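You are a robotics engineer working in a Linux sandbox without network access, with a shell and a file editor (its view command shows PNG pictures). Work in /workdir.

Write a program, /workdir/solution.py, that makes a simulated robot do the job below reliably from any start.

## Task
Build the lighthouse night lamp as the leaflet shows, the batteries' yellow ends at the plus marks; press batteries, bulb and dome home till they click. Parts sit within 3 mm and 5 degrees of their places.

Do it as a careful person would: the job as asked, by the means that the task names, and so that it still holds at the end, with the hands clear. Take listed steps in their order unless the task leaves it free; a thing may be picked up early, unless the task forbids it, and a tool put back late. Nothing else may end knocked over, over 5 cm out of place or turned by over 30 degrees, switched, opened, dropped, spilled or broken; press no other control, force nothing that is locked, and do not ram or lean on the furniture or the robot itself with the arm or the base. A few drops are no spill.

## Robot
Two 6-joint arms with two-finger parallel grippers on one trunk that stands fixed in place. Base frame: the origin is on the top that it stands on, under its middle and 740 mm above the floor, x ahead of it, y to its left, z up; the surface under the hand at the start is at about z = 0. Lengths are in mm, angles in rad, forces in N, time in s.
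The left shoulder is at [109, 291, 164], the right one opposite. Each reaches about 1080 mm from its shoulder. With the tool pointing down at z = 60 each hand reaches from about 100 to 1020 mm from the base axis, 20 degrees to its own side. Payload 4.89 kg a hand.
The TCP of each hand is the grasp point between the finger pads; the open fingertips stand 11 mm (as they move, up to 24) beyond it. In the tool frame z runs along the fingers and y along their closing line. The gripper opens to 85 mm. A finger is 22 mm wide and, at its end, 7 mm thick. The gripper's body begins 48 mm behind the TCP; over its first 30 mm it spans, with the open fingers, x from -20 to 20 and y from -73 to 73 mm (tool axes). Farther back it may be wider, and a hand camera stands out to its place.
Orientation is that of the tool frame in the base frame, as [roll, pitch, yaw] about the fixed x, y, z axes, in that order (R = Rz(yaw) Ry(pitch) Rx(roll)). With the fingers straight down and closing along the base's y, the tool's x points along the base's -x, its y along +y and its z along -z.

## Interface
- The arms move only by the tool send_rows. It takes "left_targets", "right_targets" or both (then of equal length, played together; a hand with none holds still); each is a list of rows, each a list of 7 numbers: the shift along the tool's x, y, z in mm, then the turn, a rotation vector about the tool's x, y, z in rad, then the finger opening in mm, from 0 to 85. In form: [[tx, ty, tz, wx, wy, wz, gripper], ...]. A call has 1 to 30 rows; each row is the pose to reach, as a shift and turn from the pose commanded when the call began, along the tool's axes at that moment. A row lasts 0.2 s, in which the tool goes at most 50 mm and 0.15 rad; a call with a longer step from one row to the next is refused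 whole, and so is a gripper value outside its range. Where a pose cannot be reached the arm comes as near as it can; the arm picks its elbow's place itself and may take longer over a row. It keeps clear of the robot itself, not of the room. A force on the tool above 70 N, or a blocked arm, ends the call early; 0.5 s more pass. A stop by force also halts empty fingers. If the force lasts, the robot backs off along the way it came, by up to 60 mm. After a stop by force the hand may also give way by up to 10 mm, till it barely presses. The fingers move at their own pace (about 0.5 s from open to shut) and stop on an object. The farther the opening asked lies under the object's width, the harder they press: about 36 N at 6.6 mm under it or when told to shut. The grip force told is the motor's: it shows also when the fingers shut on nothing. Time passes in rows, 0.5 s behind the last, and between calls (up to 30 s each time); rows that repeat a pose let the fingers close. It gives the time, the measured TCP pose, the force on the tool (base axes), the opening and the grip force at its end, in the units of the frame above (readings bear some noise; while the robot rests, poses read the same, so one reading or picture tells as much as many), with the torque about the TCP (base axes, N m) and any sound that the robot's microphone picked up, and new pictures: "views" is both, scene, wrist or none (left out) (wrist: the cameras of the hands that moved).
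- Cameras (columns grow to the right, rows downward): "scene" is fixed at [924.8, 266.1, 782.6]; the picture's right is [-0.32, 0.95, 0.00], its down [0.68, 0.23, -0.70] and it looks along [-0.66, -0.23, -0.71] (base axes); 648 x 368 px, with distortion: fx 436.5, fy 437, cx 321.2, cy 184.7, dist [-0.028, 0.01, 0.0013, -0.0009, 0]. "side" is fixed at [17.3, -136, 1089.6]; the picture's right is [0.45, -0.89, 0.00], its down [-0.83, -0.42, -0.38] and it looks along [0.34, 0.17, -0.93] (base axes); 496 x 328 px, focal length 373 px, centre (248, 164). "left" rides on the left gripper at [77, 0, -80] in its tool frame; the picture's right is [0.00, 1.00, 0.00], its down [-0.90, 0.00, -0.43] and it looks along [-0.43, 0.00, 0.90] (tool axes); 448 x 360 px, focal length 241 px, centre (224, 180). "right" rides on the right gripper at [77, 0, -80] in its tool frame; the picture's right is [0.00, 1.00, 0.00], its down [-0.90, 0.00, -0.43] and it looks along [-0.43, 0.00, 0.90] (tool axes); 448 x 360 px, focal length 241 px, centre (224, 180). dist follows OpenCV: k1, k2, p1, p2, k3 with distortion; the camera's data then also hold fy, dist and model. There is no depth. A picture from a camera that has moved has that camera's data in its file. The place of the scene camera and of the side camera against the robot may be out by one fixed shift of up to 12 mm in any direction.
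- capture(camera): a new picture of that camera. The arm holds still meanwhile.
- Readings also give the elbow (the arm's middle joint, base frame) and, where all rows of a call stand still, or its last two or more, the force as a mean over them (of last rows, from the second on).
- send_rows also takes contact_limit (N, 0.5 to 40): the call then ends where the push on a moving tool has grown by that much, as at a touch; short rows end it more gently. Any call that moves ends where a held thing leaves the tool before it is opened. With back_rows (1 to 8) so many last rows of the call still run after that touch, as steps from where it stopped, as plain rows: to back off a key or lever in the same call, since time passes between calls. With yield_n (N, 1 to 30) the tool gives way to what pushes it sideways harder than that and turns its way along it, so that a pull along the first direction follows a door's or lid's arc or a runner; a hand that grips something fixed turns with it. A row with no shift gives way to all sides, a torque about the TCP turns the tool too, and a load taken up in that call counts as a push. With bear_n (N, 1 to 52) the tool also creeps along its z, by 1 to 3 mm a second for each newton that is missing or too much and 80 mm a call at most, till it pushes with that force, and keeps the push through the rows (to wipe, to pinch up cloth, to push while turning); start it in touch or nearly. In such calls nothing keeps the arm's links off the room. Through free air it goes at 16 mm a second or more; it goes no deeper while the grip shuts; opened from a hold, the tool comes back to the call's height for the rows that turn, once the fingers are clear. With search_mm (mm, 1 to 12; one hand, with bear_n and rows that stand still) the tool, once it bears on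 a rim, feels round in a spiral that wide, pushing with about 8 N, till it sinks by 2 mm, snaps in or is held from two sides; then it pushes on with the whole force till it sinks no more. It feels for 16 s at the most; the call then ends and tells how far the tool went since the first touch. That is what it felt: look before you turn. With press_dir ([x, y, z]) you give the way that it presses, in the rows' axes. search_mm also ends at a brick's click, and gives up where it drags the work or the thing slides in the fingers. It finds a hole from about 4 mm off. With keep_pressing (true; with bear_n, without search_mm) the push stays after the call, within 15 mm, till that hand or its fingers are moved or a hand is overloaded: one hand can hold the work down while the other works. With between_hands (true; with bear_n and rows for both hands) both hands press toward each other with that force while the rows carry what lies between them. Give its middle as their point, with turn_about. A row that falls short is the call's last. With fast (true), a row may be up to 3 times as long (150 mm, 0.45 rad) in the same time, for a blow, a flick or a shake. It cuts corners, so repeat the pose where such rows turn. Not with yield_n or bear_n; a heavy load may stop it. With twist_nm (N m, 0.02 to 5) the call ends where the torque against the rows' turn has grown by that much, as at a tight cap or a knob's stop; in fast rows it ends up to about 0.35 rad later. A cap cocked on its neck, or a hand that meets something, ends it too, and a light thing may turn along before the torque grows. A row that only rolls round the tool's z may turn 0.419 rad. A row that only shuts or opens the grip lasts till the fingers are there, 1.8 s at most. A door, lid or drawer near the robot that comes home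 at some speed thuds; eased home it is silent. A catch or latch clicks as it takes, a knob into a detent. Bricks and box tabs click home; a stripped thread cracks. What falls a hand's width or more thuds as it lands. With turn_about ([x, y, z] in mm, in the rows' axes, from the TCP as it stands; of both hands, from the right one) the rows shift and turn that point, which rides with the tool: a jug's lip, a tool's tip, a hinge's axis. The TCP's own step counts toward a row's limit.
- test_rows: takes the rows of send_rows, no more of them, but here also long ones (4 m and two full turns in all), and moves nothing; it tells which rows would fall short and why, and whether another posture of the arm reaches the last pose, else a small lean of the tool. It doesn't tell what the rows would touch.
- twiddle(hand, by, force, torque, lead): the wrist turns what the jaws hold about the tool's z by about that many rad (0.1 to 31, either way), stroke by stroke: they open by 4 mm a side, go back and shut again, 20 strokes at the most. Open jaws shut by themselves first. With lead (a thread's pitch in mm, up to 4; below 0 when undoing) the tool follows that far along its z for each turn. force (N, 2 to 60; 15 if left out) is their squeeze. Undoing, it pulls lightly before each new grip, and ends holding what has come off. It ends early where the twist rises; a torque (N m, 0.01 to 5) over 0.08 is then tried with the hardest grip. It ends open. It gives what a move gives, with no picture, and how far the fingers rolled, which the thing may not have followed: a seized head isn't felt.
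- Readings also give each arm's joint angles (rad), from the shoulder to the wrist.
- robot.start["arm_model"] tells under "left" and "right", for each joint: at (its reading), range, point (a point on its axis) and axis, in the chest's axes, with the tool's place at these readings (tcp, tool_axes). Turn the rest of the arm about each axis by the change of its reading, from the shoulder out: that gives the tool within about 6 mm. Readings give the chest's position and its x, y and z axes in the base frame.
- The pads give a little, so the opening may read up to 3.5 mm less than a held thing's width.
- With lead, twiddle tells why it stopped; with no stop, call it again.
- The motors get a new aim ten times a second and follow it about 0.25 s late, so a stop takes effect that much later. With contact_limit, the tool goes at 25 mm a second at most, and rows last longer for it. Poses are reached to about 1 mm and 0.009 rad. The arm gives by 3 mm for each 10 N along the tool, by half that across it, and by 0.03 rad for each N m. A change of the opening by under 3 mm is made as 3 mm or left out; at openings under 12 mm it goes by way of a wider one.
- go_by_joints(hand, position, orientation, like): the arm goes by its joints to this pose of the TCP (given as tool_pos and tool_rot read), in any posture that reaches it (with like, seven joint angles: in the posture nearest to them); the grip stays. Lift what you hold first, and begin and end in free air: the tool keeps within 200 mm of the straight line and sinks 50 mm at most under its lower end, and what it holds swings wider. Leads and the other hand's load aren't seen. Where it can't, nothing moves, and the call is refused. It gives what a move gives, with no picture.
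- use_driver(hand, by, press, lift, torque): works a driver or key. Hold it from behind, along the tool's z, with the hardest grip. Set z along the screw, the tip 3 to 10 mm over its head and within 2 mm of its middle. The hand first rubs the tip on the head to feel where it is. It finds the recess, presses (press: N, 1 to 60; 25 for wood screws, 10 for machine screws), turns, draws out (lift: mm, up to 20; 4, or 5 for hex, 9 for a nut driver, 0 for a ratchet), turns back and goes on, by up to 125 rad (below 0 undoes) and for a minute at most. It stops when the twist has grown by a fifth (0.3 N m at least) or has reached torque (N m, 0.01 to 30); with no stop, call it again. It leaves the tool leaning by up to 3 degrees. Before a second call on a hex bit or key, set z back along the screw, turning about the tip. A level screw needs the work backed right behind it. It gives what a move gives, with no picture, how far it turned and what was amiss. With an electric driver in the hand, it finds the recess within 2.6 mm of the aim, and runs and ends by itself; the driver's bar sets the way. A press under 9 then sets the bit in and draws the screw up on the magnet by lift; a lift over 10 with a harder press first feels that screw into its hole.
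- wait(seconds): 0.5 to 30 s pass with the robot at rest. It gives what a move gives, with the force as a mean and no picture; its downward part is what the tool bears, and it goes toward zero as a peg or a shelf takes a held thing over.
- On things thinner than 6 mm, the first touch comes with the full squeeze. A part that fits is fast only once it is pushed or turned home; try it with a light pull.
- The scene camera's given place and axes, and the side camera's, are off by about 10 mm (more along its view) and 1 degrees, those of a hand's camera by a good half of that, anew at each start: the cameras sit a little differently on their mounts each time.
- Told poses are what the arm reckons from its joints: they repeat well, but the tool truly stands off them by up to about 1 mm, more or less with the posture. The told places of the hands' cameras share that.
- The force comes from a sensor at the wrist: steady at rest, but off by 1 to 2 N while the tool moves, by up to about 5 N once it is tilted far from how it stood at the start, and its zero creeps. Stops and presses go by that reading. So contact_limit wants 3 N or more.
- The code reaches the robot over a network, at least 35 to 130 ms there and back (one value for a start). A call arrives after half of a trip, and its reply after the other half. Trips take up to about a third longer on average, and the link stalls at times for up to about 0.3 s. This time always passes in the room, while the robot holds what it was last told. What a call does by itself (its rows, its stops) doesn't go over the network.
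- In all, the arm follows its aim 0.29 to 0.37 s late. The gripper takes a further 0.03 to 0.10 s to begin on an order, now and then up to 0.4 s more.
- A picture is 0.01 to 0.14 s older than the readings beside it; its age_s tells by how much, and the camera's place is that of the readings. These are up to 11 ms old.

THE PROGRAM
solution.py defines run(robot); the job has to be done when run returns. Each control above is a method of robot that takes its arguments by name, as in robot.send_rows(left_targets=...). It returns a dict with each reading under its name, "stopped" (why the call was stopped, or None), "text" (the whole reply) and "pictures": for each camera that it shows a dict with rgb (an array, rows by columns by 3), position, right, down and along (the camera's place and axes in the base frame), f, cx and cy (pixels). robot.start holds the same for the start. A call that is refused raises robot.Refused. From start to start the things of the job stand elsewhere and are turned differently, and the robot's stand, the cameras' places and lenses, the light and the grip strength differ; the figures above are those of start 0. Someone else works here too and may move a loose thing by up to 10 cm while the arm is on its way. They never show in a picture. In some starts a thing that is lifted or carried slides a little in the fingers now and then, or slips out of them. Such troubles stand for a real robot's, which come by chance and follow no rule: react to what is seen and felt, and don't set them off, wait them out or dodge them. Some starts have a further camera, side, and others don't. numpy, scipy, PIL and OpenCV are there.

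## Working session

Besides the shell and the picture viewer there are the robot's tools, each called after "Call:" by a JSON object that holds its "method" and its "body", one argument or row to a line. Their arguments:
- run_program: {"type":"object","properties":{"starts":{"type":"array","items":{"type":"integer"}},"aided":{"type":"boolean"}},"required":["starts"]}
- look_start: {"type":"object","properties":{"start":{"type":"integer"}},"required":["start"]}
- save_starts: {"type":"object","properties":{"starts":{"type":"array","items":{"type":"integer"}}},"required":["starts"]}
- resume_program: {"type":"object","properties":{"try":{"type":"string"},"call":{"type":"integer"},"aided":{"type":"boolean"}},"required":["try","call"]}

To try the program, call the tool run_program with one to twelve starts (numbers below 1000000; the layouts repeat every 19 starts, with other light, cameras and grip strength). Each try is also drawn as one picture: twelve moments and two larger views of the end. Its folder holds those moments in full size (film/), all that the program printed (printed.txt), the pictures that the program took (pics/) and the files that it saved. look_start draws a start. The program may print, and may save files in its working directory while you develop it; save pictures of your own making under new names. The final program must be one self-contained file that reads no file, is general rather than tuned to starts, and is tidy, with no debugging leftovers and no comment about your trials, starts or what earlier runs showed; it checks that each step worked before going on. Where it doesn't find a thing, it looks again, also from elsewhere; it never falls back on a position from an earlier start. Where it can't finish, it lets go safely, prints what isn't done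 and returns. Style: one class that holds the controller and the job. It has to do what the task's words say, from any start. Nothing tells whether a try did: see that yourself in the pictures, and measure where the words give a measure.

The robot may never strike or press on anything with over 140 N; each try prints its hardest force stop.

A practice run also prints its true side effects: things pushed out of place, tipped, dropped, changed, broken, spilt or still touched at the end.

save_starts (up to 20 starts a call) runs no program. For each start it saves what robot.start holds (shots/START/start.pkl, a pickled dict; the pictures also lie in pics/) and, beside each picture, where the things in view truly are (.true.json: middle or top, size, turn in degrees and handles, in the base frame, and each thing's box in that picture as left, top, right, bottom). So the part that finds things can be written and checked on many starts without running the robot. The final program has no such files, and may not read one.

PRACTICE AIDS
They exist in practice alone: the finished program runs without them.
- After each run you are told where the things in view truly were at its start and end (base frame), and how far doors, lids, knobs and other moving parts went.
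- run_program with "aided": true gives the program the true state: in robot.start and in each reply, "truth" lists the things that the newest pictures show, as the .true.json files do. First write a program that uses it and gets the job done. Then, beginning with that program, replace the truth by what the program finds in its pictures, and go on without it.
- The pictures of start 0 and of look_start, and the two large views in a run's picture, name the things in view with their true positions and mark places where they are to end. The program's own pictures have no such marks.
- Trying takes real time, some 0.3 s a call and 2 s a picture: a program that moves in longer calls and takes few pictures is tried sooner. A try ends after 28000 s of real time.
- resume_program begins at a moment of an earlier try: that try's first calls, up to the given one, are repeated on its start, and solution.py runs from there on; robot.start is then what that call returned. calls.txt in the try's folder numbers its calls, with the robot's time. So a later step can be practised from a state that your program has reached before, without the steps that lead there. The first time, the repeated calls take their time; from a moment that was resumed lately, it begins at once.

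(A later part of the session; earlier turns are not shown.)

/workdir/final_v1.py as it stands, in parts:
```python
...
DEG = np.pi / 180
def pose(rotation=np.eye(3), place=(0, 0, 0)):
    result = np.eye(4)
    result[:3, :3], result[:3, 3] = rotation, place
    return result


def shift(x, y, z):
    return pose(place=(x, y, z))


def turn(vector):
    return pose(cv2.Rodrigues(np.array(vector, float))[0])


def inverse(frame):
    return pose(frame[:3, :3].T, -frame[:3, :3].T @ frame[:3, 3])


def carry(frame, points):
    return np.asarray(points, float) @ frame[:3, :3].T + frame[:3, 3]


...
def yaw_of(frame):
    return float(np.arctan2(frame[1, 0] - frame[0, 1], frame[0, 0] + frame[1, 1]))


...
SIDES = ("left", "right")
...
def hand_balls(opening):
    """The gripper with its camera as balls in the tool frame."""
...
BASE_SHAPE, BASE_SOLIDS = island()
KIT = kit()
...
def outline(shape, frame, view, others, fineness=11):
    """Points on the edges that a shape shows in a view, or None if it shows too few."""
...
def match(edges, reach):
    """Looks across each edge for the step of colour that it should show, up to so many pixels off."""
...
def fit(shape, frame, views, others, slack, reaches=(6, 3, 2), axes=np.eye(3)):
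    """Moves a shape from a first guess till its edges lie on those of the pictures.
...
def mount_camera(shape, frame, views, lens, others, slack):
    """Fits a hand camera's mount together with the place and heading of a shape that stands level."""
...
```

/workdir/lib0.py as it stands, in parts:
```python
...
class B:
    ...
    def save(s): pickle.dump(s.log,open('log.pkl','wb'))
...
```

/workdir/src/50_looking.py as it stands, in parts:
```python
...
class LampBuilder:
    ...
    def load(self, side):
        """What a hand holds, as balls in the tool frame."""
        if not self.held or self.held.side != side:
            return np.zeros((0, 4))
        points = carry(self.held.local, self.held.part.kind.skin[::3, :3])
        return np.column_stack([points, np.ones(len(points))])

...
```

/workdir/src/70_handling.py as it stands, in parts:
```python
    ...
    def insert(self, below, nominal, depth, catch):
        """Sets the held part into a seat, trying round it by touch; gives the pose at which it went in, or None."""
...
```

View /workdir/v/a.png

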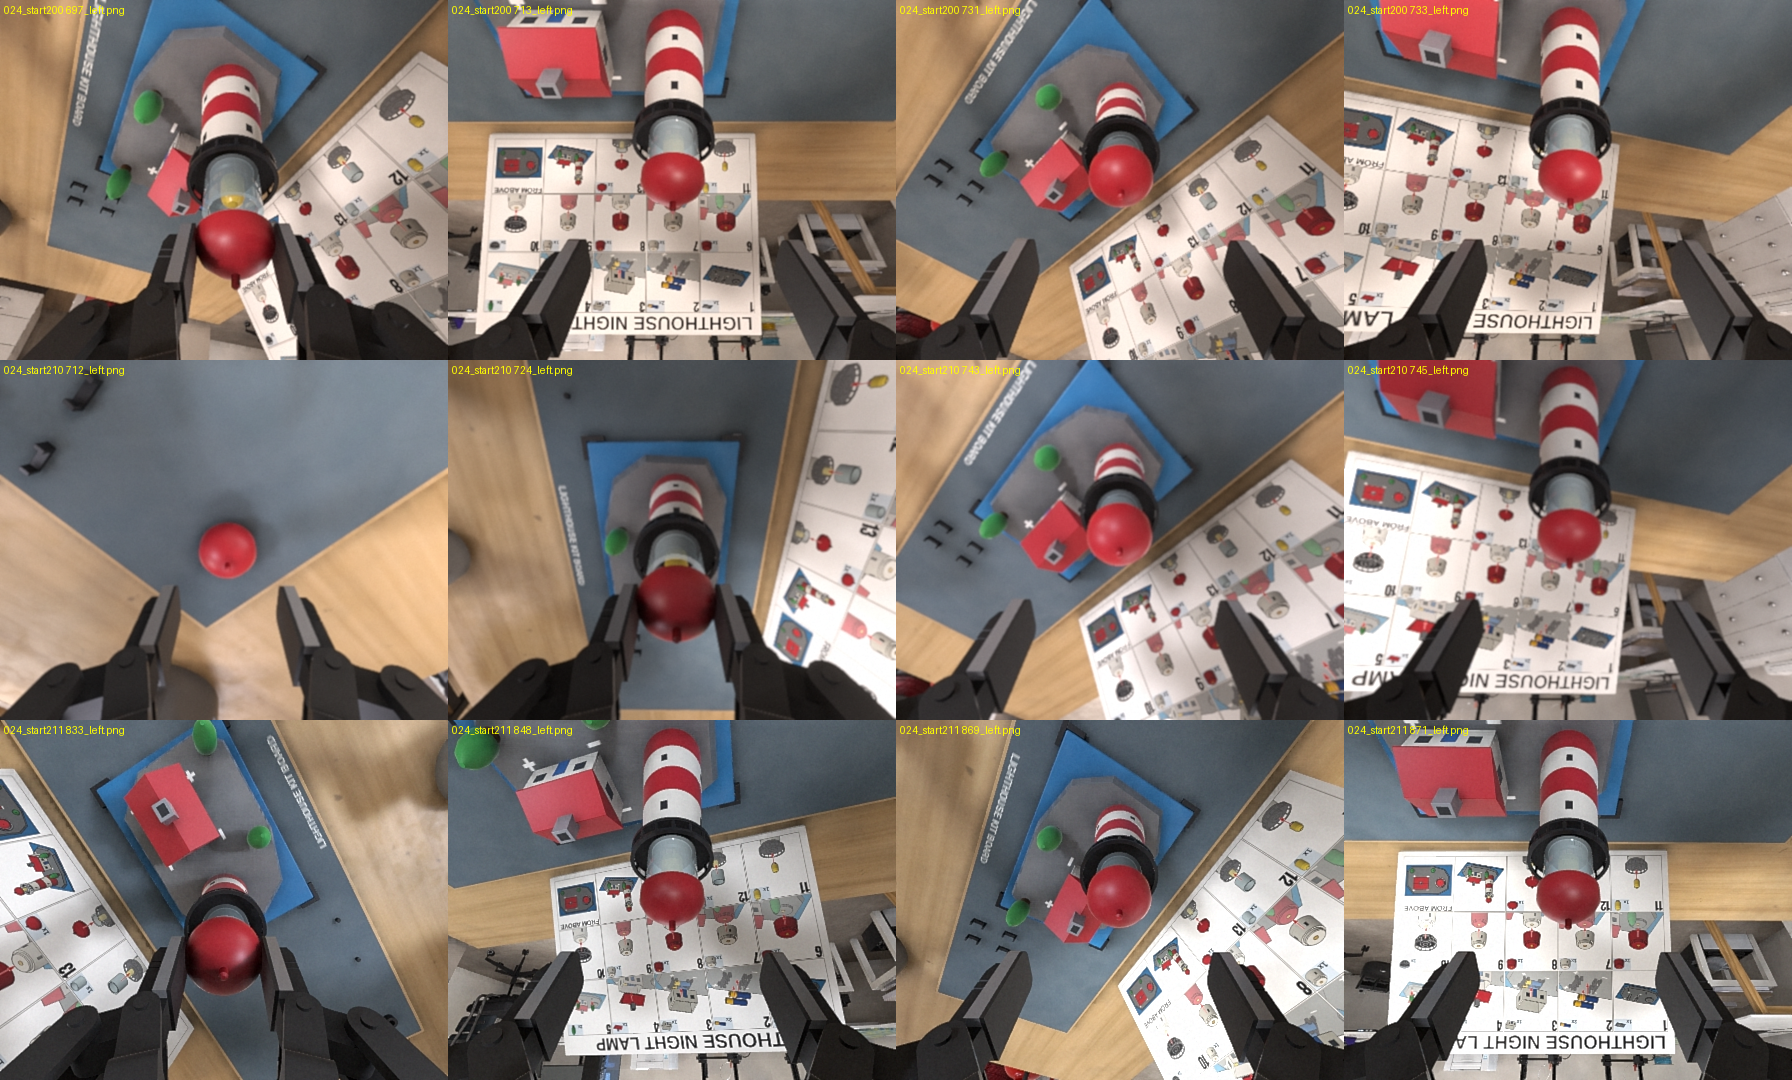

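Call:
{"method": "run_program", "body": {
  "starts": [212,213,214,215,216,217,218,227,300,301,302,304]
}}

```text
start 212: the program ran to its end; ended at 1142 s after 706 calls; force stops 0; side effects: none; picture: runs/025_start212/film.png
truly, at the start (base frame, mm): keeper house middle [395.0, -230.0, 29.0], turned -90.0 degrees; house roof middle [417.0, -374.0, 32.0], turned -67.0 degrees; widest tower ring middle [455.0, 174.0, 27.0], turned 101.0 degrees; second widest tower ring middle [432.0, 349.0, 27.0], turned 124.0 degrees; second narrowest tower ring middle [415.0, 260.0, 27.0], turned -90.0 degrees; narrowest tower ring middle [320.0, 160.0, 27.0], turned -90.0 degrees; lantern gallery middle [305.0, -355.0, 20.0], turned -90.0 degrees; lantern tube middle [235.0, 260.0, 25.0], turned -90.0 degrees; poplar tree middle [132.0, 194.0, 28.0], turned -134.0 degrees; poplar tree middle [208.0, -36.0, 37.0], turned -104.0 degrees; lamp battery middle [174.0, -286.0, 12.0], turned -7.0 degrees; lamp battery middle [169.0, -227.0, 7.0], turned -160.0 degrees; lantern bulb middle [158.0, 317.0, 7.0], turned 134.0 degrees; lantern dome middle [196.0, -435.0, 20.0], turned -14.0 degrees; lighthouse leaflet middle [600.0, -30.0, 133.0], turned -90.0 degrees; lighthouse island base middle [335.0, -30.0, 26.0], turned -90.0 degrees
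truly, at the end (base frame, mm): keeper house middle [351.0, -70.0, 49.0], turned -90.0 degrees; house roof middle [351.0, -70.0, 86.0], turned -90.0 degrees; widest tower ring middle [349.0, 34.0, 47.0], turned 96.0 degrees; second widest tower ring middle [349.0, 35.0, 77.0], turned 90.0 degrees; second narrowest tower ring middle [349.0, 35.0, 107.0], turned -92.0 degrees; narrowest tower ring middle [349.0, 35.0, 137.0], turned -90.0 degrees; lantern gallery middle [349.0, 35.0, 160.0], turned -61.0 degrees; lantern tube middle [348.0, 35.0, 177.0], turned -111.0 degrees; poplar tree middle [283.0, -121.0, 57.0], turned -172.0 degrees; poplar tree middle [282.0, -8.0, 57.0], turned -91.0 degrees; lamp battery middle [336.0, -70.0, 40.0], turned -90.0 degrees; lamp battery middle [367.0, -70.0, 40.0], turned -90.0 degrees; lantern dome middle [348.0, 35.0, 204.0], turned 18.0 degrees
The lamp is built.

start 213: the program ran to its end; ended at 1071 s after 656 calls; force stops 0; side effects: none; picture: runs/025_start213/film.png
truly, at the start (base frame, mm): keeper house middle [423.0, -274.0, 29.0], turned 133.0 degrees; house roof middle [395.0, -400.0, 32.0], turned -90.0 degrees; widest tower ring middle [440.0, 91.0, 27.0], turned -98.0 degrees; second widest tower ring middle [346.0, 324.0, 24.0], turned 80.0 degrees; second narrowest tower ring middle [439.0, 300.0, 27.0], turned -13.0 degrees; narrowest tower ring middle [320.0, 110.0, 27.0], turned -90.0 degrees; lantern gallery middle [485.0, -385.0, 17.0], turned -74.0 degrees; lantern tube middle [121.0, 187.0, 16.0], turned 66.0 degrees; poplar tree middle [203.0, -85.0, 37.0], turned 68.0 degrees; poplar tree middle [163.0, 79.0, 28.0], turned 76.0 degrees; lamp battery middle [205.0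, -334.0, 16.0], turned -4.0 degrees; lamp battery middle [161.0, -246.0, 7.0], turned -122.0 degrees; lantern bulb middle [201.0, 322.0, 7.0], turned 47.0 degrees; lantern dome middle [198.0, -466.0, 25.0], turned -169.0 degrees; lighthouse leaflet middle [600.0, -80.0, 133.0], turned -90.0 degrees; lighthouse island base middle [335.0, -80.0, 26.0], turned -90.0 degrees
truly, at the end (base frame, mm): keeper house middle [351.0, -120.0, 49.0], turned 90.0 degrees; house roof middle [351.0, -120.0, 86.0], turned -90.0 degrees; widest tower ring middle [349.0, -16.0, 47.0], turned -111.0 degrees; second widest tower ring middle [349.0, -16.0, 77.0], turned 90.0 degrees; second narrowest tower ring middle [348.0, -16.0, 107.0], turned -59.0 degrees; narrowest tower ring middle [348.0, -16.0, 137.0], turned -90.0 degrees; lantern gallery middle [348.0, -16.0, 160.0], turned -16.0 degrees; lantern tube middle [348.0, -17.0, 177.0], turned 36.0 degrees; poplar tree middle [282.0, -58.0, 57.0], turned 81.0 degrees; poplar tree middle [283.0, -171.0, 57.0], turned 76.0 degrees; lamp battery middle [336.0, -120.0, 40.0], turned -90.0 degrees; lantern bulb middle [348.0, -16.0, 174.0], turned -171.0 degrees; lantern dome middle [348.0, -17.0, 204.0], turned -167.0 degrees
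The lamp is built.

start 214: the program ran to its end; ended at 1145 s after 660 calls; force stops 0; side effects: none; picture: runs/025_start214/film.png
truly, at the start (base frame, mm): keeper house middle [452.0, -170.0, 29.0], turned 80.0 degrees; house roof middle [471.0, -337.0, 32.0], turned 101.0 degrees; widest tower ring middle [398.0, 192.0, 27.0], turned -4.0 degrees; second widest tower ring middle [320.0, 305.0, 27.0], turned -90.0 degrees; second narrowest tower ring middle [473.0, 346.0, 27.0], turned -72.0 degrees; narrowest tower ring middle [320.0, 210.0, 27.0], turned -90.0 degrees; lantern gallery middle [319.0, -380.0, 17.0], turned -81.0 degrees; lantern tube middle [204.0, 424.0, 21.0], turned 86.0 degrees; poplar tree middle [186.0, 258.0, 28.0], turned -3.0 degrees; poplar tree middle [277.0, 418.0, 28.0], turned -155.0 degrees; lamp battery middle [230.0, -175.0, 20.0], turned -90.0 degrees; lamp battery middle [172.0, -120.0, 7.0], turned 84.0 degrees; lantern bulb middle [150.0, 291.0, 7.0], turned -173.0 degrees; lantern dome middle [153.0, -256.0, 16.0], turned -24.0 degrees; lighthouse leaflet middle [600.0, 20.0, 133.0], turned -90.0 degrees; lighthouse island base middle [335.0, 20.0, 26.0], turned -90.0 degrees
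truly, at the end (base frame, mm): keeper house middle [352.0, -21.0, 49.0], turned 90.0 degrees; house roof middle [352.0, -20.0, 86.0], turned 90.0 degrees; widest tower ring middle [349.0, 83.0, 47.0], turned -4.0 degrees; second widest tower ring middle [349.0, 83.0, 77.0], turned -90.0 degrees; second narrowest tower ring middle [349.0, 83.0, 107.0], turned -71.0 degrees; narrowest tower ring middle [349.0, 83.0, 137.0], turned -90.0 degrees; lantern gallery middle [349.0, 84.0, 160.0], turned 5.0 degrees; lantern tube middle [349.0, 83.0, 177.0], turned 69.0 degrees; poplar tree middle [282.0, 41.0, 57.0], turned -19.0 degrees; poplar tree middle [283.0, -72.0, 57.0], turned 173.0 degrees; lamp battery middle [336.0, -20.0, 40.0], turned -90.0 degrees; lamp battery middle [367.0, -20.0, 40.0], turned -90.0 degrees; lantern dome middle [349.0, 83.0, 204.0], turned 12.0 degrees
The lamp is built.

start 215: the program ran to its end; ended at 1168 s after 698 calls; force stops 0; side effects: none; picture: runs/025_start215/film.png
truly, at the start (base frame, mm): keeper house middle [408.0, -260.0, 29.0], turned -179.0 degrees; house roof middle [487.0, -356.0, 30.0], turned -151.0 degrees; widest tower ring middle [415.0, 115.0, 27.0], turned -90.0 degrees; second widest tower ring middle [374.0, 186.0, 27.0], turned -87.0 degrees; second narrowest tower ring middle [474.0, 203.0, 27.0], turned 127.0 degrees; narrowest tower ring middle [320.0, 110.0, 27.0], turned -90.0 degrees; lantern gallery middle [305.0, -405.0, 20.0], turned -90.0 degrees; lantern tube middle [90.0, 282.0, 16.0], turned -42.0 degrees; poplar tree middle [109.0, -194.0, 28.0], turned 134.0 degrees; poplar tree middle [102.0, 54.0, 28.0], turned -59.0 degrees; lamp battery middle [197.0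, -86.0, 16.0], turned -7.0 degrees; lamp battery middle [152.0, -304.0, 7.0], turned 167.0 degrees; lantern bulb middle [219.0, 319.0, 11.0], turned 89.0 degrees; lantern dome middle [181.0, -462.0, 20.0], turned 95.0 degrees; lighthouse leaflet middle [600.0, -80.0, 133.0], turned -90.0 degrees; lighthouse island base middle [335.0, -80.0, 26.0], turned -90.0 degrees
truly, at the end (base frame, mm): keeper house middle [352.0, -121.0, 49.0], turned -90.0 degrees; house roof middle [352.0, -121.0, 86.0], turned -90.0 degrees; widest tower ring middle [349.0, -17.0, 47.0], turned -111.0 degrees; second widest tower ring middle [349.0, -17.0, 77.0], turned -90.0 degrees; second narrowest tower ring middle [349.0, -17.0, 107.0], turned 98.0 degrees; narrowest tower ring middle [350.0, -17.0, 137.0], turned -90.0 degrees; lantern gallery middle [350.0, -17.0, 160.0], turned -69.0 degrees; lantern tube middle [350.0, -16.0, 177.0], turned -80.0 degrees; poplar tree middle [283.0, -171.0, 57.0], turned 148.0 degrees; poplar tree middle [283.0, -59.0, 57.0], turned -95.0 degrees; lamp battery middle [367.0, -121.0, 40.0], turned -90.0 degrees; lamp battery middle [336.0, -121.0, 40.0], turned -90.0 degrees; lantern dome middle [350.0, -16.0, 204.0], turned 126.0 degrees
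The lamp is built.

start 216: the program ran to its end; ended at 1293 s after 760 calls; force stops 0; side effects: none; picture: runs/025_start216/film.png
truly, at the start (base frame, mm): keeper house middle [438.0, -277.0, 29.0], turned 87.0 degrees; house roof middle [399.0, -441.0, 32.0], turned -156.0 degrees; widest tower ring middle [414.0, 139.0, 27.0], turned 14.0 degrees; second widest tower ring middle [320.0, 205.0, 27.0], turned -90.0 degrees; second narrowest tower ring middle [434.0, 296.0, 27.0], turned 101.0 degrees; narrowest tower ring middle [320.0, 110.0, 27.0], turned -90.0 degrees; lantern gallery middle [305.0, -405.0, 20.0], turned -90.0 degrees; lantern tube middle [83.0, 280.0, 16.0], turned 157.0 degrees; poplar tree middle [142.0, -196.0, 28.0], turned 72.0 degrees; poplar tree middle [146.0, -81.0, 28.0], turned -66.0 degrees; lamp battery middle [230.0, -275.0, 20.0], turned -90.0 degrees; lamp battery middle [177.0, -294.0, 7.0], turned -96.0 degrees; lantern bulb middle [180.0, 217.0, 7.0], turned -148.0 degrees; lantern dome middle [211.0, -484.0, 20.0], turned -121.0 degrees; lighthouse leaflet middle [596.0, -81.0, 133.0], turned -89.0 degrees; lighthouse island base middle [335.0, -80.0, 26.0], turned -90.0 degrees
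truly, at the end (base frame, mm): keeper house middle [351.0, -121.0, 49.0], turned 90.0 degrees; house roof middle [351.0, -121.0, 86.0], turned -90.0 degrees; widest tower ring middle [349.0, -17.0, 47.0], turned 0.0 degrees; second widest tower ring middle [350.0, -17.0, 77.0], turned -90.0 degrees; second narrowest tower ring middle [350.0, -17.0, 107.0], turned 79.0 degrees; narrowest tower ring middle [350.0, -17.0, 137.0], turned -90.0 degrees; lantern gallery middle [350.0, -18.0, 160.0], turned -65.0 degrees; lantern tube middle [350.0, -18.0, 177.0], turned 113.0 degrees; poplar tree middle [283.0, -171.0, 57.0], turned 91.0 degrees; poplar tree middle [282.0, -59.0, 57.0], turned -73.0 degrees; lamp battery middle [367.0, -121.0, 40.0], turned -91.0 degrees; lamp battery middle [336.0, -121.0, 40.0], turned -90.0 degrees; lantern bulb middle [350.0, -18.0, 174.0], turned 111.0 degrees; lantern dome middle [350.0, -18.0, 204.0], turned -50.0 degrees
The lamp is built.

start 217: the program ran to its end; ended at 1008 s after 566 calls; force stops 0; side effects: none; picture: runs/025_start217/film.png
truly, at the start (base frame, mm): keeper house middle [393.0, -265.0, 29.0], turned -62.0 degrees; house roof middle [443.0, -401.0, 32.0], turned 159.0 degrees; widest tower ring middle [453.0, 113.0, 27.0], turned -17.0 degrees; second widest tower ring middle [320.0, 205.0, 27.0], turned -90.0 degrees; second narrowest tower ring middle [433.0, 270.0, 27.0], turned 179.0 degrees; narrowest tower ring middle [320.0, 110.0, 27.0], turned -90.0 degrees; lantern gallery middle [315.0, -461.0, 20.0], turned -175.0 degrees; lantern tube middle [74.0, 207.0, 16.0], turned 132.0 degrees; poplar tree middle [123.0, 97.0, 28.0], turned -62.0 degrees; poplar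 tree middle [161.0, -37.0, 28.0], turned 29.0 degrees; lamp battery middle [157.0, -104.0, 7.0], turned 129.0 degrees; lamp battery middle [155.0, -269.0, 7.0], turned 175.0 degrees; lantern bulb middle [162.0, 242.0, 7.0], turned 172.0 degrees; lantern dome middle [210.0, -457.0, 25.0], turned 109.0 degrees; lighthouse leaflet middle [600.0, -80.0, 133.0], turned -90.0 degrees; lighthouse island base middle [335.0, -80.0, 26.0], turned -90.0 degrees
truly, at the end (base frame, mm): keeper house middle [352.0, -120.0, 49.0], turned -90.0 degrees; house roof middle [352.0, -120.0, 86.0], turned -90.0 degrees; widest tower ring middle [349.0, -16.0, 47.0], turned -15.0 degrees; second widest tower ring middle [349.0, -16.0, 77.0], turned -90.0 degrees; second narrowest tower ring middle [349.0, -16.0, 107.0], turned 175.0 degrees; narrowest tower ring middle [349.0, -16.0, 137.0], turned -91.0 degrees; lantern gallery middle [349.0, -16.0, 160.0], turned -93.0 degrees; lantern tube middle [348.0, -16.0, 177.0], turned 89.0 degrees; poplar tree middle [283.0, -171.0, 57.0], turned -100.0 degrees; poplar tree middle [282.0, -57.0, 57.0], turned 10.0 degrees; lamp battery middle [367.0, -120.0, 40.0], turned -90.0 degrees; lamp battery middle [336.0, -120.0, 40.0], turned -90.0 degrees; lantern bulb middle [349.0, -16.0, 174.0], turned -59.0 degrees; lantern dome middle [348.0, -16.0, 204.0], turned 146.0 degrees
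The lamp is built.

start 218: the program ran to its end; ended at 1010 s after 613 calls; force stops 0; side effects: none; picture: runs/025_start218/film.png
truly, at the start (base frame, mm): keeper house middle [395.0, -280.0, 29.0], turned -90.0 degrees; house roof middle [406.0, -434.0, 32.0], turned 125.0 degrees; widest tower ring middle [393.0, 95.0, 27.0], turned 11.0 degrees; second widest tower ring middle [406.0, 274.0, 27.0], turned -89.0 degrees; second narrowest tower ring middle [491.0, 286.0, 24.0], turned 176.0 degrees; narrowest tower ring middle [320.0, 110.0, 27.0], turned -90.0 degrees; lantern gallery middle [305.0, -405.0, 20.0], turned -90.0 degrees; lantern tube middle [218.0, 302.0, 25.0], turned 16.0 degrees; poplar tree middle [145.0, 20.0, 28.0], turned -46.0 degrees; poplar tree middle [139.0, 92.0, 28.0], turned 8.0 degrees; lamp battery middle [164.0, -150.0, 7.0], turned -12.0 degrees; lamp battery middle [150.0, -242.0, 7.0], turned -1.0 degrees; lantern bulb middle [149.0, 260.0, 7.0], turned -132.0 degrees; lantern dome middle [231.0, -487.0, 18.0], turned 23.0 degrees; lighthouse leaflet middle [595.0, -90.0, 133.0], turned -90.0 degrees; lighthouse island base middle [335.0, -80.0, 26.0], turned -90.0 degrees
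truly, at the end (base frame, mm): keeper house middle [351.0, -121.0, 49.0], turned -90.0 degrees; house roof middle [351.0, -121.0, 86.0], turned 90.0 degrees; widest tower ring middle [350.0, -16.0, 47.0], turned -2.0 degrees; second widest tower ring middle [349.0, -16.0, 77.0], turned -90.0 degrees; second narrowest tower ring middle [349.0, -16.0, 107.0], turned 153.0 degrees; narrowest tower ring middle [350.0, -16.0, 137.0], turned -90.0 degrees; lantern gallery middle [350.0, -16.0, 160.0], turned -72.0 degrees; lantern tube middle [350.0, -16.0, 177.0], turned -14.0 degrees; poplar tree middle [282.0, -59.0, 57.0], turned -64.0 degrees; poplar tree middle [283.0, -172.0, 57.0], turned -38.0 degrees; lamp battery middle [367.0, -121.0, 40.0], turned -90.0 degrees; lamp battery middle [336.0, -121.0, 40.0], turned -90.0 degrees; lantern bulb middle [350.0, -16.0, 174.0], turned -5.0 degrees; lantern dome middle [350.0, -16.0, 204.0], turned 128.0 degrees
The lamp is built.

start 227: the program ran to its end; ended at 1231 s after 722 calls; force stops 0; side effects: none; picture: runs/025_start227/film.png
truly, at the start (base frame, mm): keeper house middle [395.0, -280.0, 29.0], turned -90.0 degrees; house roof middle [418.0, -477.0, 31.0], turned -16.0 degrees; widest tower ring middle [453.0, 110.0, 27.0], turned -107.0 degrees; second widest tower ring middle [320.0, 205.0, 27.0], turned -90.0 degrees; second narrowest tower ring middle [434.0, 271.0, 27.0], turned -93.0 degrees; narrowest tower ring middle [320.0, 110.0, 27.0], turned -90.0 degrees; lantern gallery middle [481.0, -382.0, 18.0], turned 87.0 degrees; lantern tube middle [98.0, 228.0, 16.0], turned -163.0 degrees; poplar tree middle [101.0, 84.0, 28.0], turned 171.0 degrees; poplar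 tree middle [137.0, 162.0, 12.0], turned -86.0 degrees; lamp battery middle [167.0, -252.0, 7.0], turned 150.0 degrees; lamp battery middle [149.0, -312.0, 7.0], turned -29.0 degrees; lantern bulb middle [178.0, 316.0, 7.0], turned -45.0 degrees; lantern dome middle [227.0, -380.0, 25.0], turned -90.0 degrees; lighthouse leaflet middle [600.0, -80.0, 133.0], turned -90.0 degrees; lighthouse island base middle [335.0, -80.0, 26.0], turned -90.0 degrees
truly, at the end (base frame, mm): keeper house middle [351.0, -121.0, 49.0], turned -90.0 degrees; house roof middle [351.0, -121.0, 86.0], turned 90.0 degrees; widest tower ring middle [349.0, -16.0, 47.0], turned -126.0 degrees; second widest tower ring middle [349.0, -16.0, 77.0], turned -90.0 degrees; second narrowest tower ring middle [349.0, -16.0, 107.0], turned -135.0 degrees; narrowest tower ring middle [349.0, -17.0, 137.0], turned -90.0 degrees; lantern gallery middle [349.0, -16.0, 160.0], turned 143.0 degrees; lantern tube middle [349.0, -16.0, 177.0], turned 162.0 degrees; poplar tree middle [283.0, -59.0, 57.0], turned 135.0 degrees; poplar tree middle [283.0, -171.0, 57.0], turned 28.0 degrees; lamp battery middle [367.0, -121.0, 40.0], turned -90.0 degrees; lamp battery middle [336.0, -121.0, 40.0], turned -90.0 degrees; lantern bulb middle [349.0, -16.0, 174.0], turned -158.0 degrees; lantern dome middle [349.0, -16.0, 204.0], turned -63.0 degrees
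The lamp is built.

start 300: the program ran to its end; ended at 1035 s after 642 calls; force stops 0; side effects: none; picture: runs/025_start300/film.png
truly, at the start (base frame, mm): keeper house middle [443.0, -181.0, 29.0], turned 152.0 degrees; house roof middle [411.0, -376.0, 31.0], turned 135.0 degrees; widest tower ring middle [421.0, 227.0, 27.0], turned 162.0 degrees; second widest tower ring middle [320.0, 305.0, 27.0], turned -90.0 degrees; second narrowest tower ring middle [455.0, 370.0, 27.0], turned 52.0 degrees; narrowest tower ring middle [320.0, 210.0, 27.0], turned -90.0 degrees; lantern gallery middle [311.0, -368.0, 20.0], turned 13.0 degrees; lantern tube middle [235.0, 310.0, 25.0], turned -90.0 degrees; poplar tree middle [156.0, 150.0, 28.0], turned 168.0 degrees; poplar tree middle [171.0, -49.0, 28.0], turned -169.0 degrees; lamp battery middle [129.0, -175.0, 7.0], turned 166.0 degrees; lamp battery middle [164.0, -229.0, 7.0], turned -29.0 degrees; lantern bulb middle [173.0, 361.0, 7.0], turned -115.0 degrees; lantern dome middle [124.0, -299.0, 16.0], turned 115.0 degrees; lighthouse leaflet middle [600.0, 20.0, 133.0], turned -90.0 degrees; lighthouse island base middle [335.0, 20.0, 26.0], turned -90.0 degrees
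truly, at the end (base frame, mm): keeper house middle [351.0, -21.0, 49.0], turned 90.0 degrees; house roof middle [352.0, -21.0, 86.0], turned 90.0 degrees; widest tower ring middle [349.0, 84.0, 47.0], turned 146.0 degrees; second widest tower ring middle [349.0, 84.0, 77.0], turned -89.0 degrees; second narrowest tower ring middle [349.0, 84.0, 107.0], turned 4.0 degrees; narrowest tower ring middle [349.0, 84.0, 137.0], turned -87.0 degrees; lantern gallery middle [349.0, 84.0, 160.0], turned 46.0 degrees; lantern tube middle [349.0, 84.0, 177.0], turned -107.0 degrees; poplar tree middle [284.0, -72.0, 57.0], turned 150.0 degrees; poplar tree middle [282.0, 42.0, 57.0], turned -143.0 degrees; lamp battery middle [367.0, -20.0, 40.0], turned -90.0 degrees; lamp battery middle [336.0, -20.0, 40.0], turned -90.0 degrees; lantern bulb middle [349.0, 84.0, 174.0], turned 41.0 degrees; lantern dome middle [349.0, 84.0, 204.0], turned 165.0 degrees
The lamp is built.

start 301: the program ran to its end; ended at 1072 s after 661 calls; force stops 0; side effects: none; picture: runs/025_start301/film.png
truly, at the start (base frame, mm): keeper house middle [419.0, -188.0, 29.0], turned 10.0 degrees; house roof middle [446.0, -275.0, 32.0], turned 176.0 degrees; widest tower ring middle [405.0, 202.0, 27.0], turned -163.0 degrees; second widest tower ring middle [433.0, 386.0, 27.0], turned -115.0 degrees; second narrowest tower ring middle [401.0, 283.0, 27.0], turned -22.0 degrees; narrowest tower ring middle [320.0, 210.0, 27.0], turned -90.0 degrees; lantern gallery middle [305.0, -305.0, 20.0], turned -90.0 degrees; lantern tube middle [117.0, 283.0, 16.0], turned -92.0 degrees; poplar tree middle [82.0, 180.0, 28.0], turned 105.0 degrees; poplar tree middle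 [153.0, 307.0, 12.0], turned 145.0 degrees; lamp battery middle [172.0, -110.0, 7.0], turned 102.0 degrees; lamp battery middle [164.0, -209.0, 7.0], turned 165.0 degrees; lantern dome middle [120.0, -300.0, 16.0], turned 52.0 degrees; lighthouse leaflet middle [592.0, 24.0, 133.0], turned -89.0 degrees; lighthouse island base middle [335.0, 20.0, 26.0], turned -90.0 degrees; lighthouse kit board middle [335.0, 20.0, 10.0], turned -90.0 degrees
truly, at the end (base frame, mm): keeper house middle [351.0, -20.0, 49.0], turned 90.0 degrees; house roof middle [351.0, -20.0, 86.0], turned -90.0 degrees; widest tower ring middle [349.0, 85.0, 47.0], turned -157.0 degrees; second widest tower ring middle [349.0, 85.0, 77.0], turned -90.0 degrees; second narrowest tower ring middle [349.0, 85.0, 107.0], turned -27.0 degrees; narrowest tower ring middle [349.0, 86.0, 137.0], turned -90.0 degrees; lantern gallery middle [349.0, 86.0, 160.0], turned -39.0 degrees; lantern tube middle [349.0, 86.0, 177.0], turned -121.0 degrees; poplar tree middle [283.0, 43.0, 57.0], turned 76.0 degrees; poplar tree middle [283.0, -70.0, 57.0], turned 106.0 degrees; lamp battery middle [367.0, -20.0, 40.0], turned -90.0 degrees; lamp battery middle [336.0, -20.0, 40.0], turned -90.0 degrees; lantern dome middle [349.0, 86.0, 204.0], turned 93.0 degrees
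The lamp is built.

start 302: the program ran to its end; ended at 935 s after 602 calls; force stops 0; side effects: none; picture: runs/025_start302/film.png
truly, at the start (base frame, mm): keeper house middle [395.0, -280.0, 29.0], turned -90.0 degrees; house roof middle [440.0, -441.0, 32.0], turned 46.0 degrees; widest tower ring middle [398.0, 119.0, 27.0], turned 78.0 degrees; second widest tower ring middle [456.0, 290.0, 27.0], turned -6.0 degrees; second narrowest tower ring middle [430.0, 192.0, 27.0], turned 88.0 degrees; narrowest tower ring middle [320.0, 110.0, 27.0], turned -90.0 degrees; lantern gallery middle [305.0, -405.0, 20.0], turned -90.0 degrees; lantern tube middle [96.0, 214.0, 16.0], turned -83.0 degrees; poplar tree middle [57.0, 120.0, 28.0], turned 61.0 degrees; poplar tree middle [287.0, 296.0, 37.0], turned -115.0 degrees; lamp battery middle [170.0, -175.0, 7.0], turned 6.0 degrees; lamp battery middle [150.0, -53.0, 7.0], turned -18.0 degrees; lantern bulb middle [147.0, 237.0, 7.0], turned 22.0 degrees; lantern dome middle [239.0, -455.0, 25.0], turned -7.0 degrees; lighthouse leaflet middle [594.0, -127.0, 133.0], turned -88.0 degrees; lighthouse island base middle [335.0, -80.0, 26.0], turned -90.0 degrees
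truly, at the end (base frame, mm): keeper house middle [351.0, -120.0, 49.0], turned -90.0 degrees; house roof middle [351.0, -120.0, 86.0], turned 90.0 degrees; widest tower ring middle [349.0, -16.0, 47.0], turned 60.0 degrees; second widest tower ring middle [349.0, -16.0, 77.0], turned -90.0 degrees; second narrowest tower ring middle [349.0, -16.0, 107.0], turned 62.0 degrees; narrowest tower ring middle [349.0, -16.0, 137.0], turned -90.0 degrees; lantern gallery middle [349.0, -15.0, 160.0], turned -67.0 degrees; lantern tube middle [349.0, -16.0, 177.0], turned -112.0 degrees; poplar tree middle [283.0, -59.0, 57.0], turned 63.0 degrees; poplar tree middle [283.0, -172.0, 57.0], turned -179.0 degrees; lamp battery middle [367.0, -120.0, 40.0], turned -91.0 degrees; lamp battery middle [336.0, -120.0, 40.0], turned -90.0 degrees; lantern bulb middle [349.0, -15.0, 174.0], turned 161.0 degrees; lantern dome middle [349.0, -16.0, 204.0], turned 110.0 degrees
The lamp is built.

start 304: the program ran to its end; ended at 1108 s after 658 calls; force stops 0; side effects: none; picture: runs/025_start304/film.png
truly, at the start (base frame, mm): keeper house middle [419.0, -185.0, 29.0], turned 54.0 degrees; house roof middle [395.0, -300.0, 32.0], turned -90.0 degrees; widest tower ring middle [390.0, 188.0, 27.0], turned 89.0 degrees; second widest tower ring middle [483.0, 390.0, 24.0], turned 159.0 degrees; second narrowest tower ring middle [442.0, 295.0, 27.0], turned 36.0 degrees; narrowest tower ring middle [320.0, 210.0, 27.0], turned -90.0 degrees; lantern gallery middle [485.0, -305.0, 17.0], turned 107.0 degrees; lantern tube middle [87.0, 281.0, 16.0], turned -94.0 degrees; poplar tree middle [151.0, -119.0, 28.0], turned 50.0 degrees; poplar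 tree middle [149.0, 166.0, 28.0], turned -81.0 degrees; lamp battery middle [160.0, -56.0, 7.0], turned 162.0 degrees; lamp battery middle [130.0, -160.0, 7.0], turned 2.0 degrees; lantern bulb middle [183.0, 390.0, 7.0], turned -90.0 degrees; lantern dome middle [125.0, -302.0, 16.0], turned 68.0 degrees; lighthouse leaflet middle [600.0, 20.0, 133.0], turned -90.0 degrees; lighthouse island base middle [335.0, 20.0, 26.0], turned -90.0 degrees
truly, at the end (base frame, mm): keeper house middle [351.0, -20.0, 49.0], turned 90.0 degrees; house roof middle [351.0, -21.0, 86.0], turned -90.0 degrees; widest tower ring middle [350.0, 84.0, 47.0], turned 77.0 degrees; second widest tower ring middle [350.0, 83.0, 77.0], turned 180.0 degrees; second narrowest tower ring middle [350.0, 83.0, 107.0], turned -1.0 degrees; narrowest tower ring middle [349.0, 83.0, 137.0], turned -90.0 degrees; lantern gallery middle [349.0, 84.0, 160.0], turned 156.0 degrees; lantern tube middle [349.0, 84.0, 177.0], turned -124.0 degrees; poplar tree middle [283.0, -71.0, 57.0], turned 72.0 degrees; poplar tree middle [282.0, 42.0, 57.0], turned -81.0 degrees; lamp battery middle [367.0, -20.0, 40.0], turned -90.0 degrees; lamp battery middle [336.0, -20.0, 40.0], turned -90.0 degrees; lantern bulb middle [349.0, 84.0, 174.0], turned 34.0 degrees; lantern dome middle [349.0, 84.0, 204.0], turned 112.0 degrees
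The lamp is built.
```

```bash
cd /workdir; cat > /tmp/near.py <<'E'
import sys,glob,os,json
import numpy as np
from PIL import Image, ImageDraw
def cams(r):
    out=[]
    for f in sorted(glob.glob(f'runs/{r}/pics/*_left.png')+glob.glob(f'runs/{r}/pics/*_right.png'),key=lambda f:int(os.path.basename(f).split('_')[0])):
        j=f[:-4]+'.json'
        if os.path.exists(j): out.append((f,json.load(open(j))))
    return out
def crop(f,j,p,half):
    d=np.array(p)-j['position']; z=d@j['along']
    u=j['cx']+j['f']*(d@j['right'])/z; v=j['cy']+j['f']*(d@j['down'])/z; h=half*j['f']/z
    ok=z>40 and z<260 and 30<u<418 and 25<v<335
    if not ok: return None
    im=Image.open(f).convert('RGB').crop((int(u-h),int(v-h),int(u+h),int(v+h))).resize((200,200),Image.LANCZOS)
    ImageDraw.Draw(im).text((3,3),f.split('/')[1][4:]+' '+os.path.basename(f)[:-4],fill=(0,255,0))
    return im
if __name__=='__main__':
    rows=[]
    for r,y0 in (('025_start212',-30),('025_start214',20),('025_start215',-80),('025_start301',20)):
        c=cams(r)[-42:]
        ims=[i for i in (crop(f,j,(349,y0+64,176),45) for f,j in c) if i]
        idx=np.linspace(0,len(ims)-1,8).astype(int)
        rows.append([ims[k] for k in idx])
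    for r,y0 in (('025_start213',-80),('024_start202',None),('024_start205',None)):
        if y0 is None:
            y0={202%19:None}.get(0)
        rows.append(r)
    im=Image.new('RGB',(1600,800))
    for k,row in enumerate(rows[:4]):
        for m,i in enumerate(row): im.paste(i,(m*200,k*200))
    im.save('v/a.png')
E
python3 /tmp/near.py
```

```text
(no output)
```

View /workdir/v/a.png

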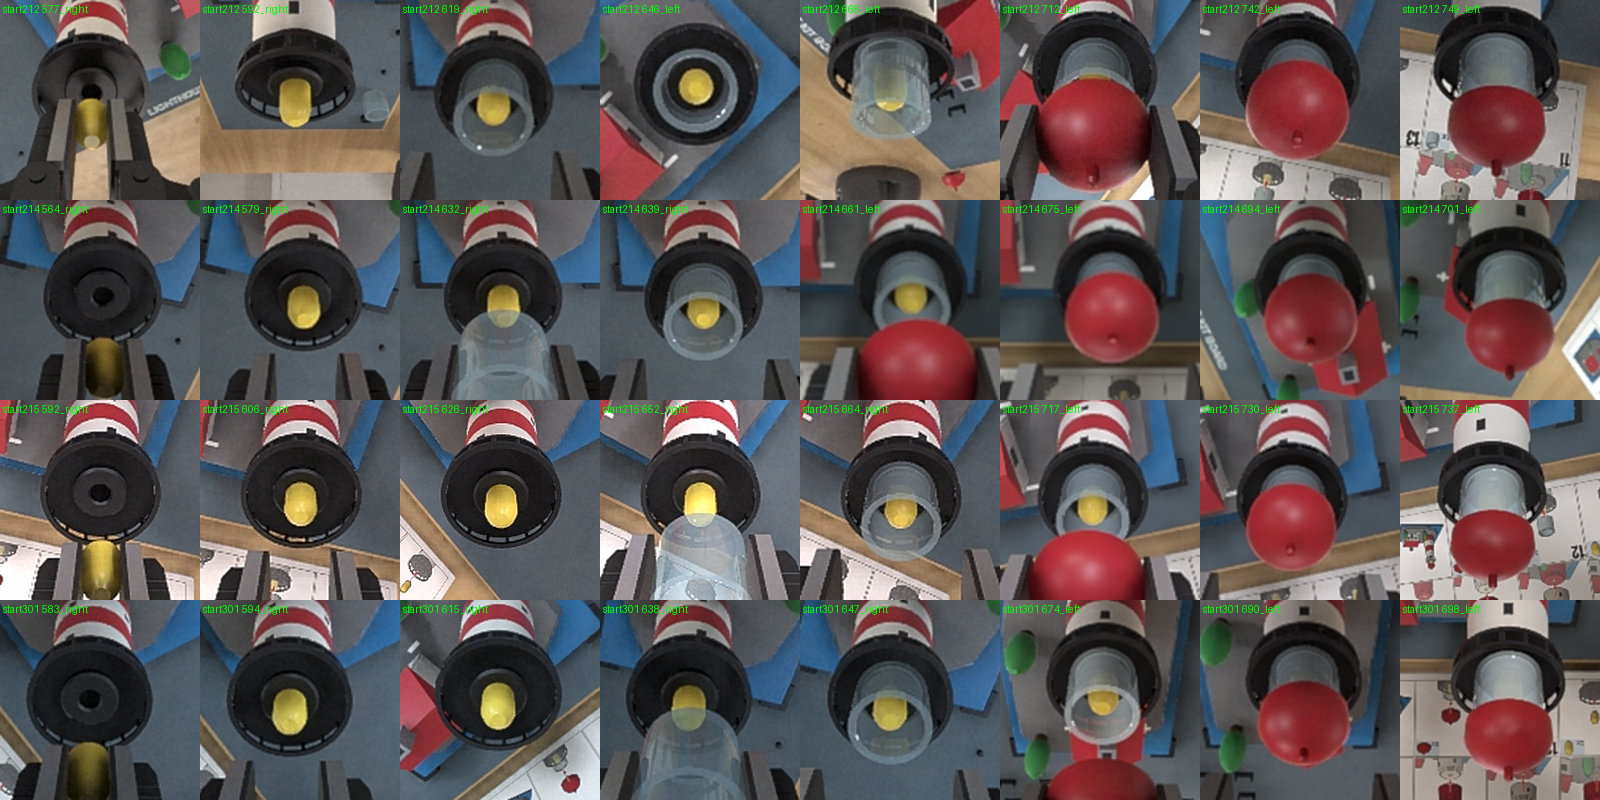

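```bash
cd /workdir; ls shots | head -30 | tr '\n' ' '; python3 - <<'E'
import json,glob
for n in (12,):
    f=glob.glob(f'shots/{n}/pics/*scene*.true.json')
    print(f)
    if f:
        for t in json.load(open(f[0])) if isinstance(json.load(open(f[0])),list) else json.load(open(f[0])).get('things',[]):
            if 'base' in str(t.get('name')): print(t)
E
```

```text
0 1 10 11 12 13 14 15 16 17 18 2 3 4 5 6 7 8 9 ['shots/12/pics/000_scene.true.json']
{'name': 'lighthouse island base', 'centre': [335.0, 20.0, 26.0], 'size': [250.0, 170.0, 34.0], 'yaw': -90.0, 'tilt': 0, 'foot_top_z': [9.0, 43.0], 'box': [334, 107, 428, 197]}
```

```bash
cd /workdir; cat > /tmp/n2.py <<'E'
import sys; sys.path.insert(0,'/tmp')
from near import *
im=Image.new('RGB',(1600,1000))
for k,(r,y0) in enumerate((('025_start213',-80),('024_start202',20),('024_start205',20))):
    c=cams(r)[14:52]
    ims=[i for i in (crop(f,j,(351,y0-40,40),55) for f,j in c) if i]
    for m,q in enumerate(np.linspace(0,len(ims)-1,8).astype(int)): im.paste(ims[q],(m*200,k*200))
for k,(r,y0) in enumerate((('024_start209',20),('025_start300',20))):
    c=cams(r)[-70:]
    ims=[i for i in (crop(f,j,(349,y0+64,125),45) for f,j in c) if i]
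    print(len(ims))
    for m,q in enumerate(np.linspace(0,len(ims)-1,8).astype(int)): im.paste(ims[q],(m*200,(k+3)*200))
im.save('v/a.png')
E
python3 /tmp/n2.py
```

```text
32
38
```

View /workdir/v/a.png

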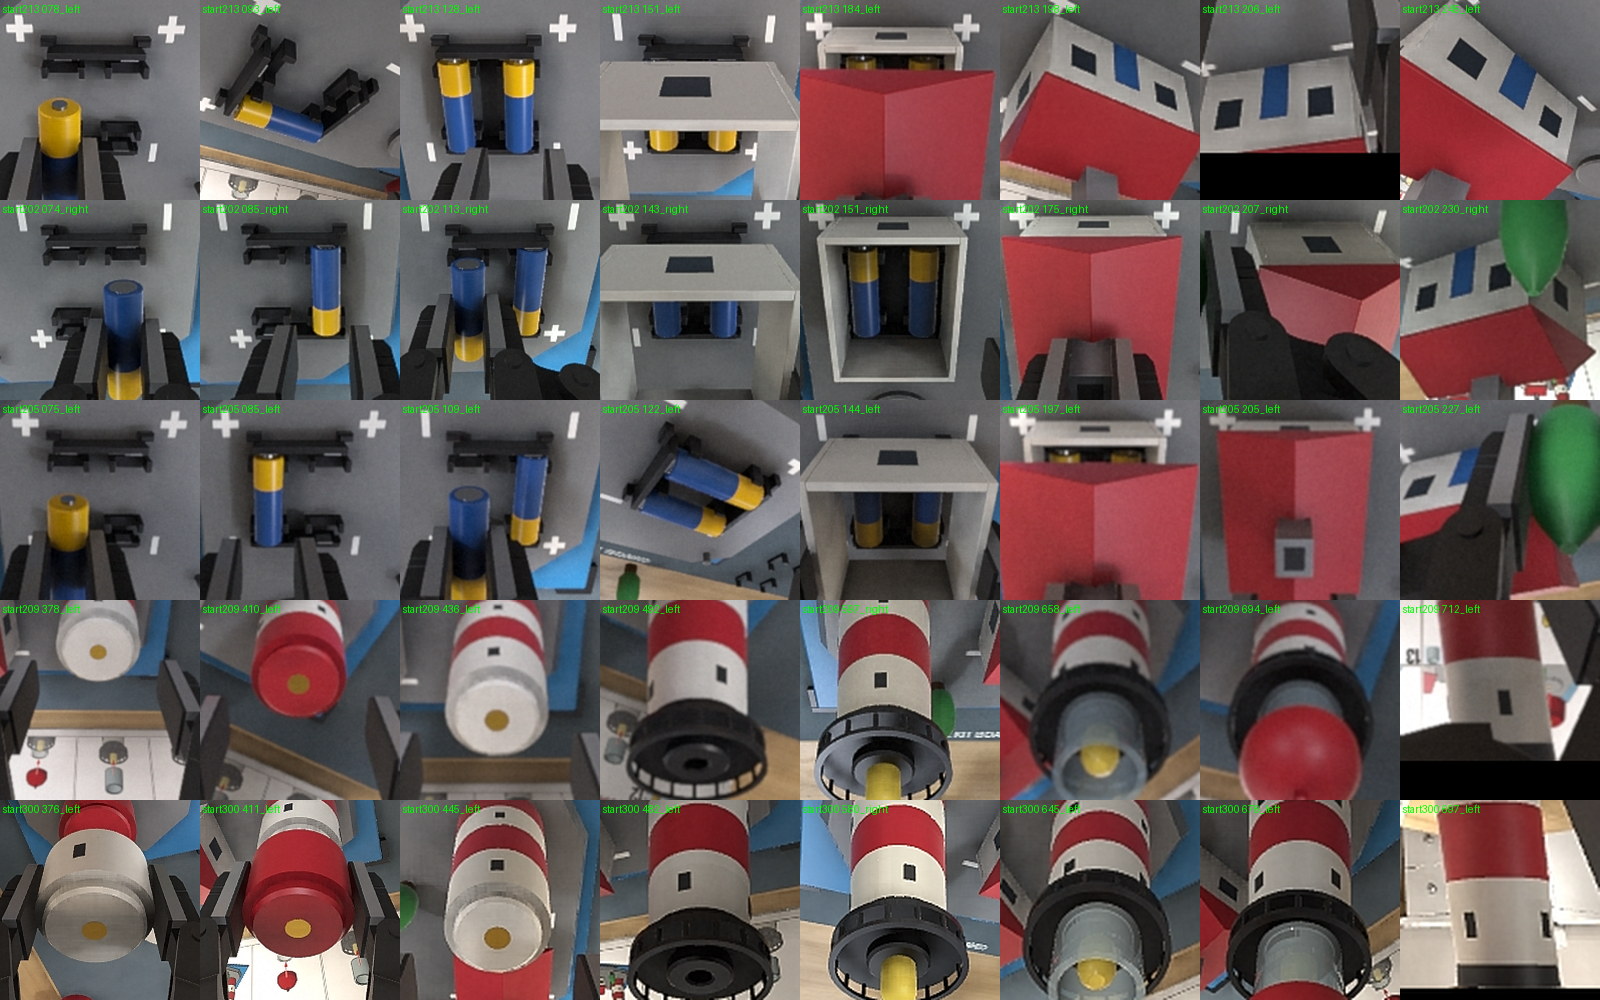

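```bash
cd /workdir; cat > /tmp/yaw.py <<'E'
import sys; sys.path.insert(0,'/tmp'); sys.path.insert(0,'/workdir')
from near import cams
import numpy as np, cv2, os
from PIL import Image
import final_v1 as S
from final_v1 import *
def views_of(r):
    out=[]
    for f,j in cams(r):
        R=Rotation.from_matrix(np.column_stack([j['right'],j['down'],j['along']])).as_matrix()
        cam=pose(R,j['position'])
        img=cv2.GaussianBlur(np.array(Image.open(f).convert('RGB')).astype(np.float32),(0,0),0.6)
        tl=pose(np.column_stack([[0,1,0],[-0.9026,0,-0.4305],[-0.4305,0,0.9026]]),(77,0,-80))
        tool=cam@inverse(tl)
        hb=np.vstack([hand_balls(85.),]); hb=hb[(hb[:,0]<30)&(hb[:,2]>-110)]
        out.append(Record(image=img,side=f[:-4].split('_')[-1],tool=cam,camera=cam,focal=j['f'],middle=np.array([j['cx'],j['cy']])-0.5,
            balls=np.column_stack([carry(tool,hb[:,:3]),hb[:,3]+1]),fields={},carried=[],n=int(os.path.basename(f).split('_')[0])))
    return out
r,y0=sys.argv[1],float(sys.argv[2])
V=views_of(r)[2:]
base=shift(335,y0,9)@turn(Z*-np.pi/2)
for side in SIDES:
    vs=[v for v in V if v.side==side][:7]
    b,lens=mount_camera(BASE_SHAPE,base,vs,np.eye(4),[],[2,2,0.01])
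    print(side,(inverse(base)@b)[:3,3].round(1),round(yaw_of(b)/DEG,2),lens[:3,3].round(1))
    for v in V:
        if v.side==side: v.camera=v.tool@lens
for name in sys.argv[3:]:
    kind=[k for k in KIT if k.name==name][0]
    goal=base@kind.places[0]
    print(name)
    for v in V[60:]:
        mid=carry(inverse(v.camera),carry(goal,kind.centre))
        if not 60<mid[2]<230: continue
        f=fit(kind.shape,goal,[v],[],[1.5,1.5,1,0.01,0.01,0.15],(6,4,3,2,2))
        e=outline(kind.shape,f.frame,v,[])
        if e is None: continue
        e=match(e,2); w=(e.inner=='black')
        if f.score>0.4 and w.sum()>=3:
            print(' ',v.n,v.side,'score %.2f'%f.score,'yaw %.1f'%(yaw_of(inverse(goal)@f.frame)/DEG),'off',(f.frame-goal)[:3,3].round(1),'win',w.sum(),'%.2f'%e.merits[w].mean())
E
python3 /tmp/yaw.py 024_start209 20 "narrowest ring"; python3 /tmp/yaw.py 025_start300 20 "narrowest ring"
```

```text
left [0.4 0.4 0. ] -90.01 [ 1.   6.1 -5.3]
right [-0.1 -0.8  0. ] -89.94 [ 7.1  1.7 -9.8]
narrowest ring
  436 left score 0.75 yaw 3.0 off [ 0. -1.  1.] win 11 0.60
  439 left score 0.65 yaw 2.9 off [ 0.  -0.2  0.3] win 15 0.97
  704 left score 0.53 yaw 3.0 off [ 0.1 -1.   0.2] win 19 0.98
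  710 left score 0.54 yaw 1.7 off [ 0.  -0.5 -0.8] win 13 0.80
  712 left score 0.55 yaw 4.5 off [-0.3 -0.6 -0.6] win 19 0.92
left [-0.8 -0.2  0. ] -90.01 [ 1.6 -0.6  0.7]
right [-0.1  1.   0. ] -90.02 [ 1.2  3.4 -9. ]
narrowest ring
  445 left score 0.80 yaw 0.8 off [ 0.2 -0.1  0.3] win 11 0.63
  448 left score 0.55 yaw 0.6 off [-0.3 -0.2 -0.1] win 15 0.99
  467 left score 0.42 yaw 0.7 off [ 0.1 -0.2  0.3] win 9 0.36
  685 left score 0.45 yaw 2.8 off [-0.6  0.3  0. ] win 17 0.94
  688 left score 0.58 yaw 2.2 off [-0.5  0.2 -0.4] win 11 0.99
  690 left score 0.70 yaw 2.8 off [-0.5  0.1 -0.4] win 17 1.00
  692 left score 0.45 yaw -2.6 off [-0.3 -0.2 -0.4] win 8 0.99
```

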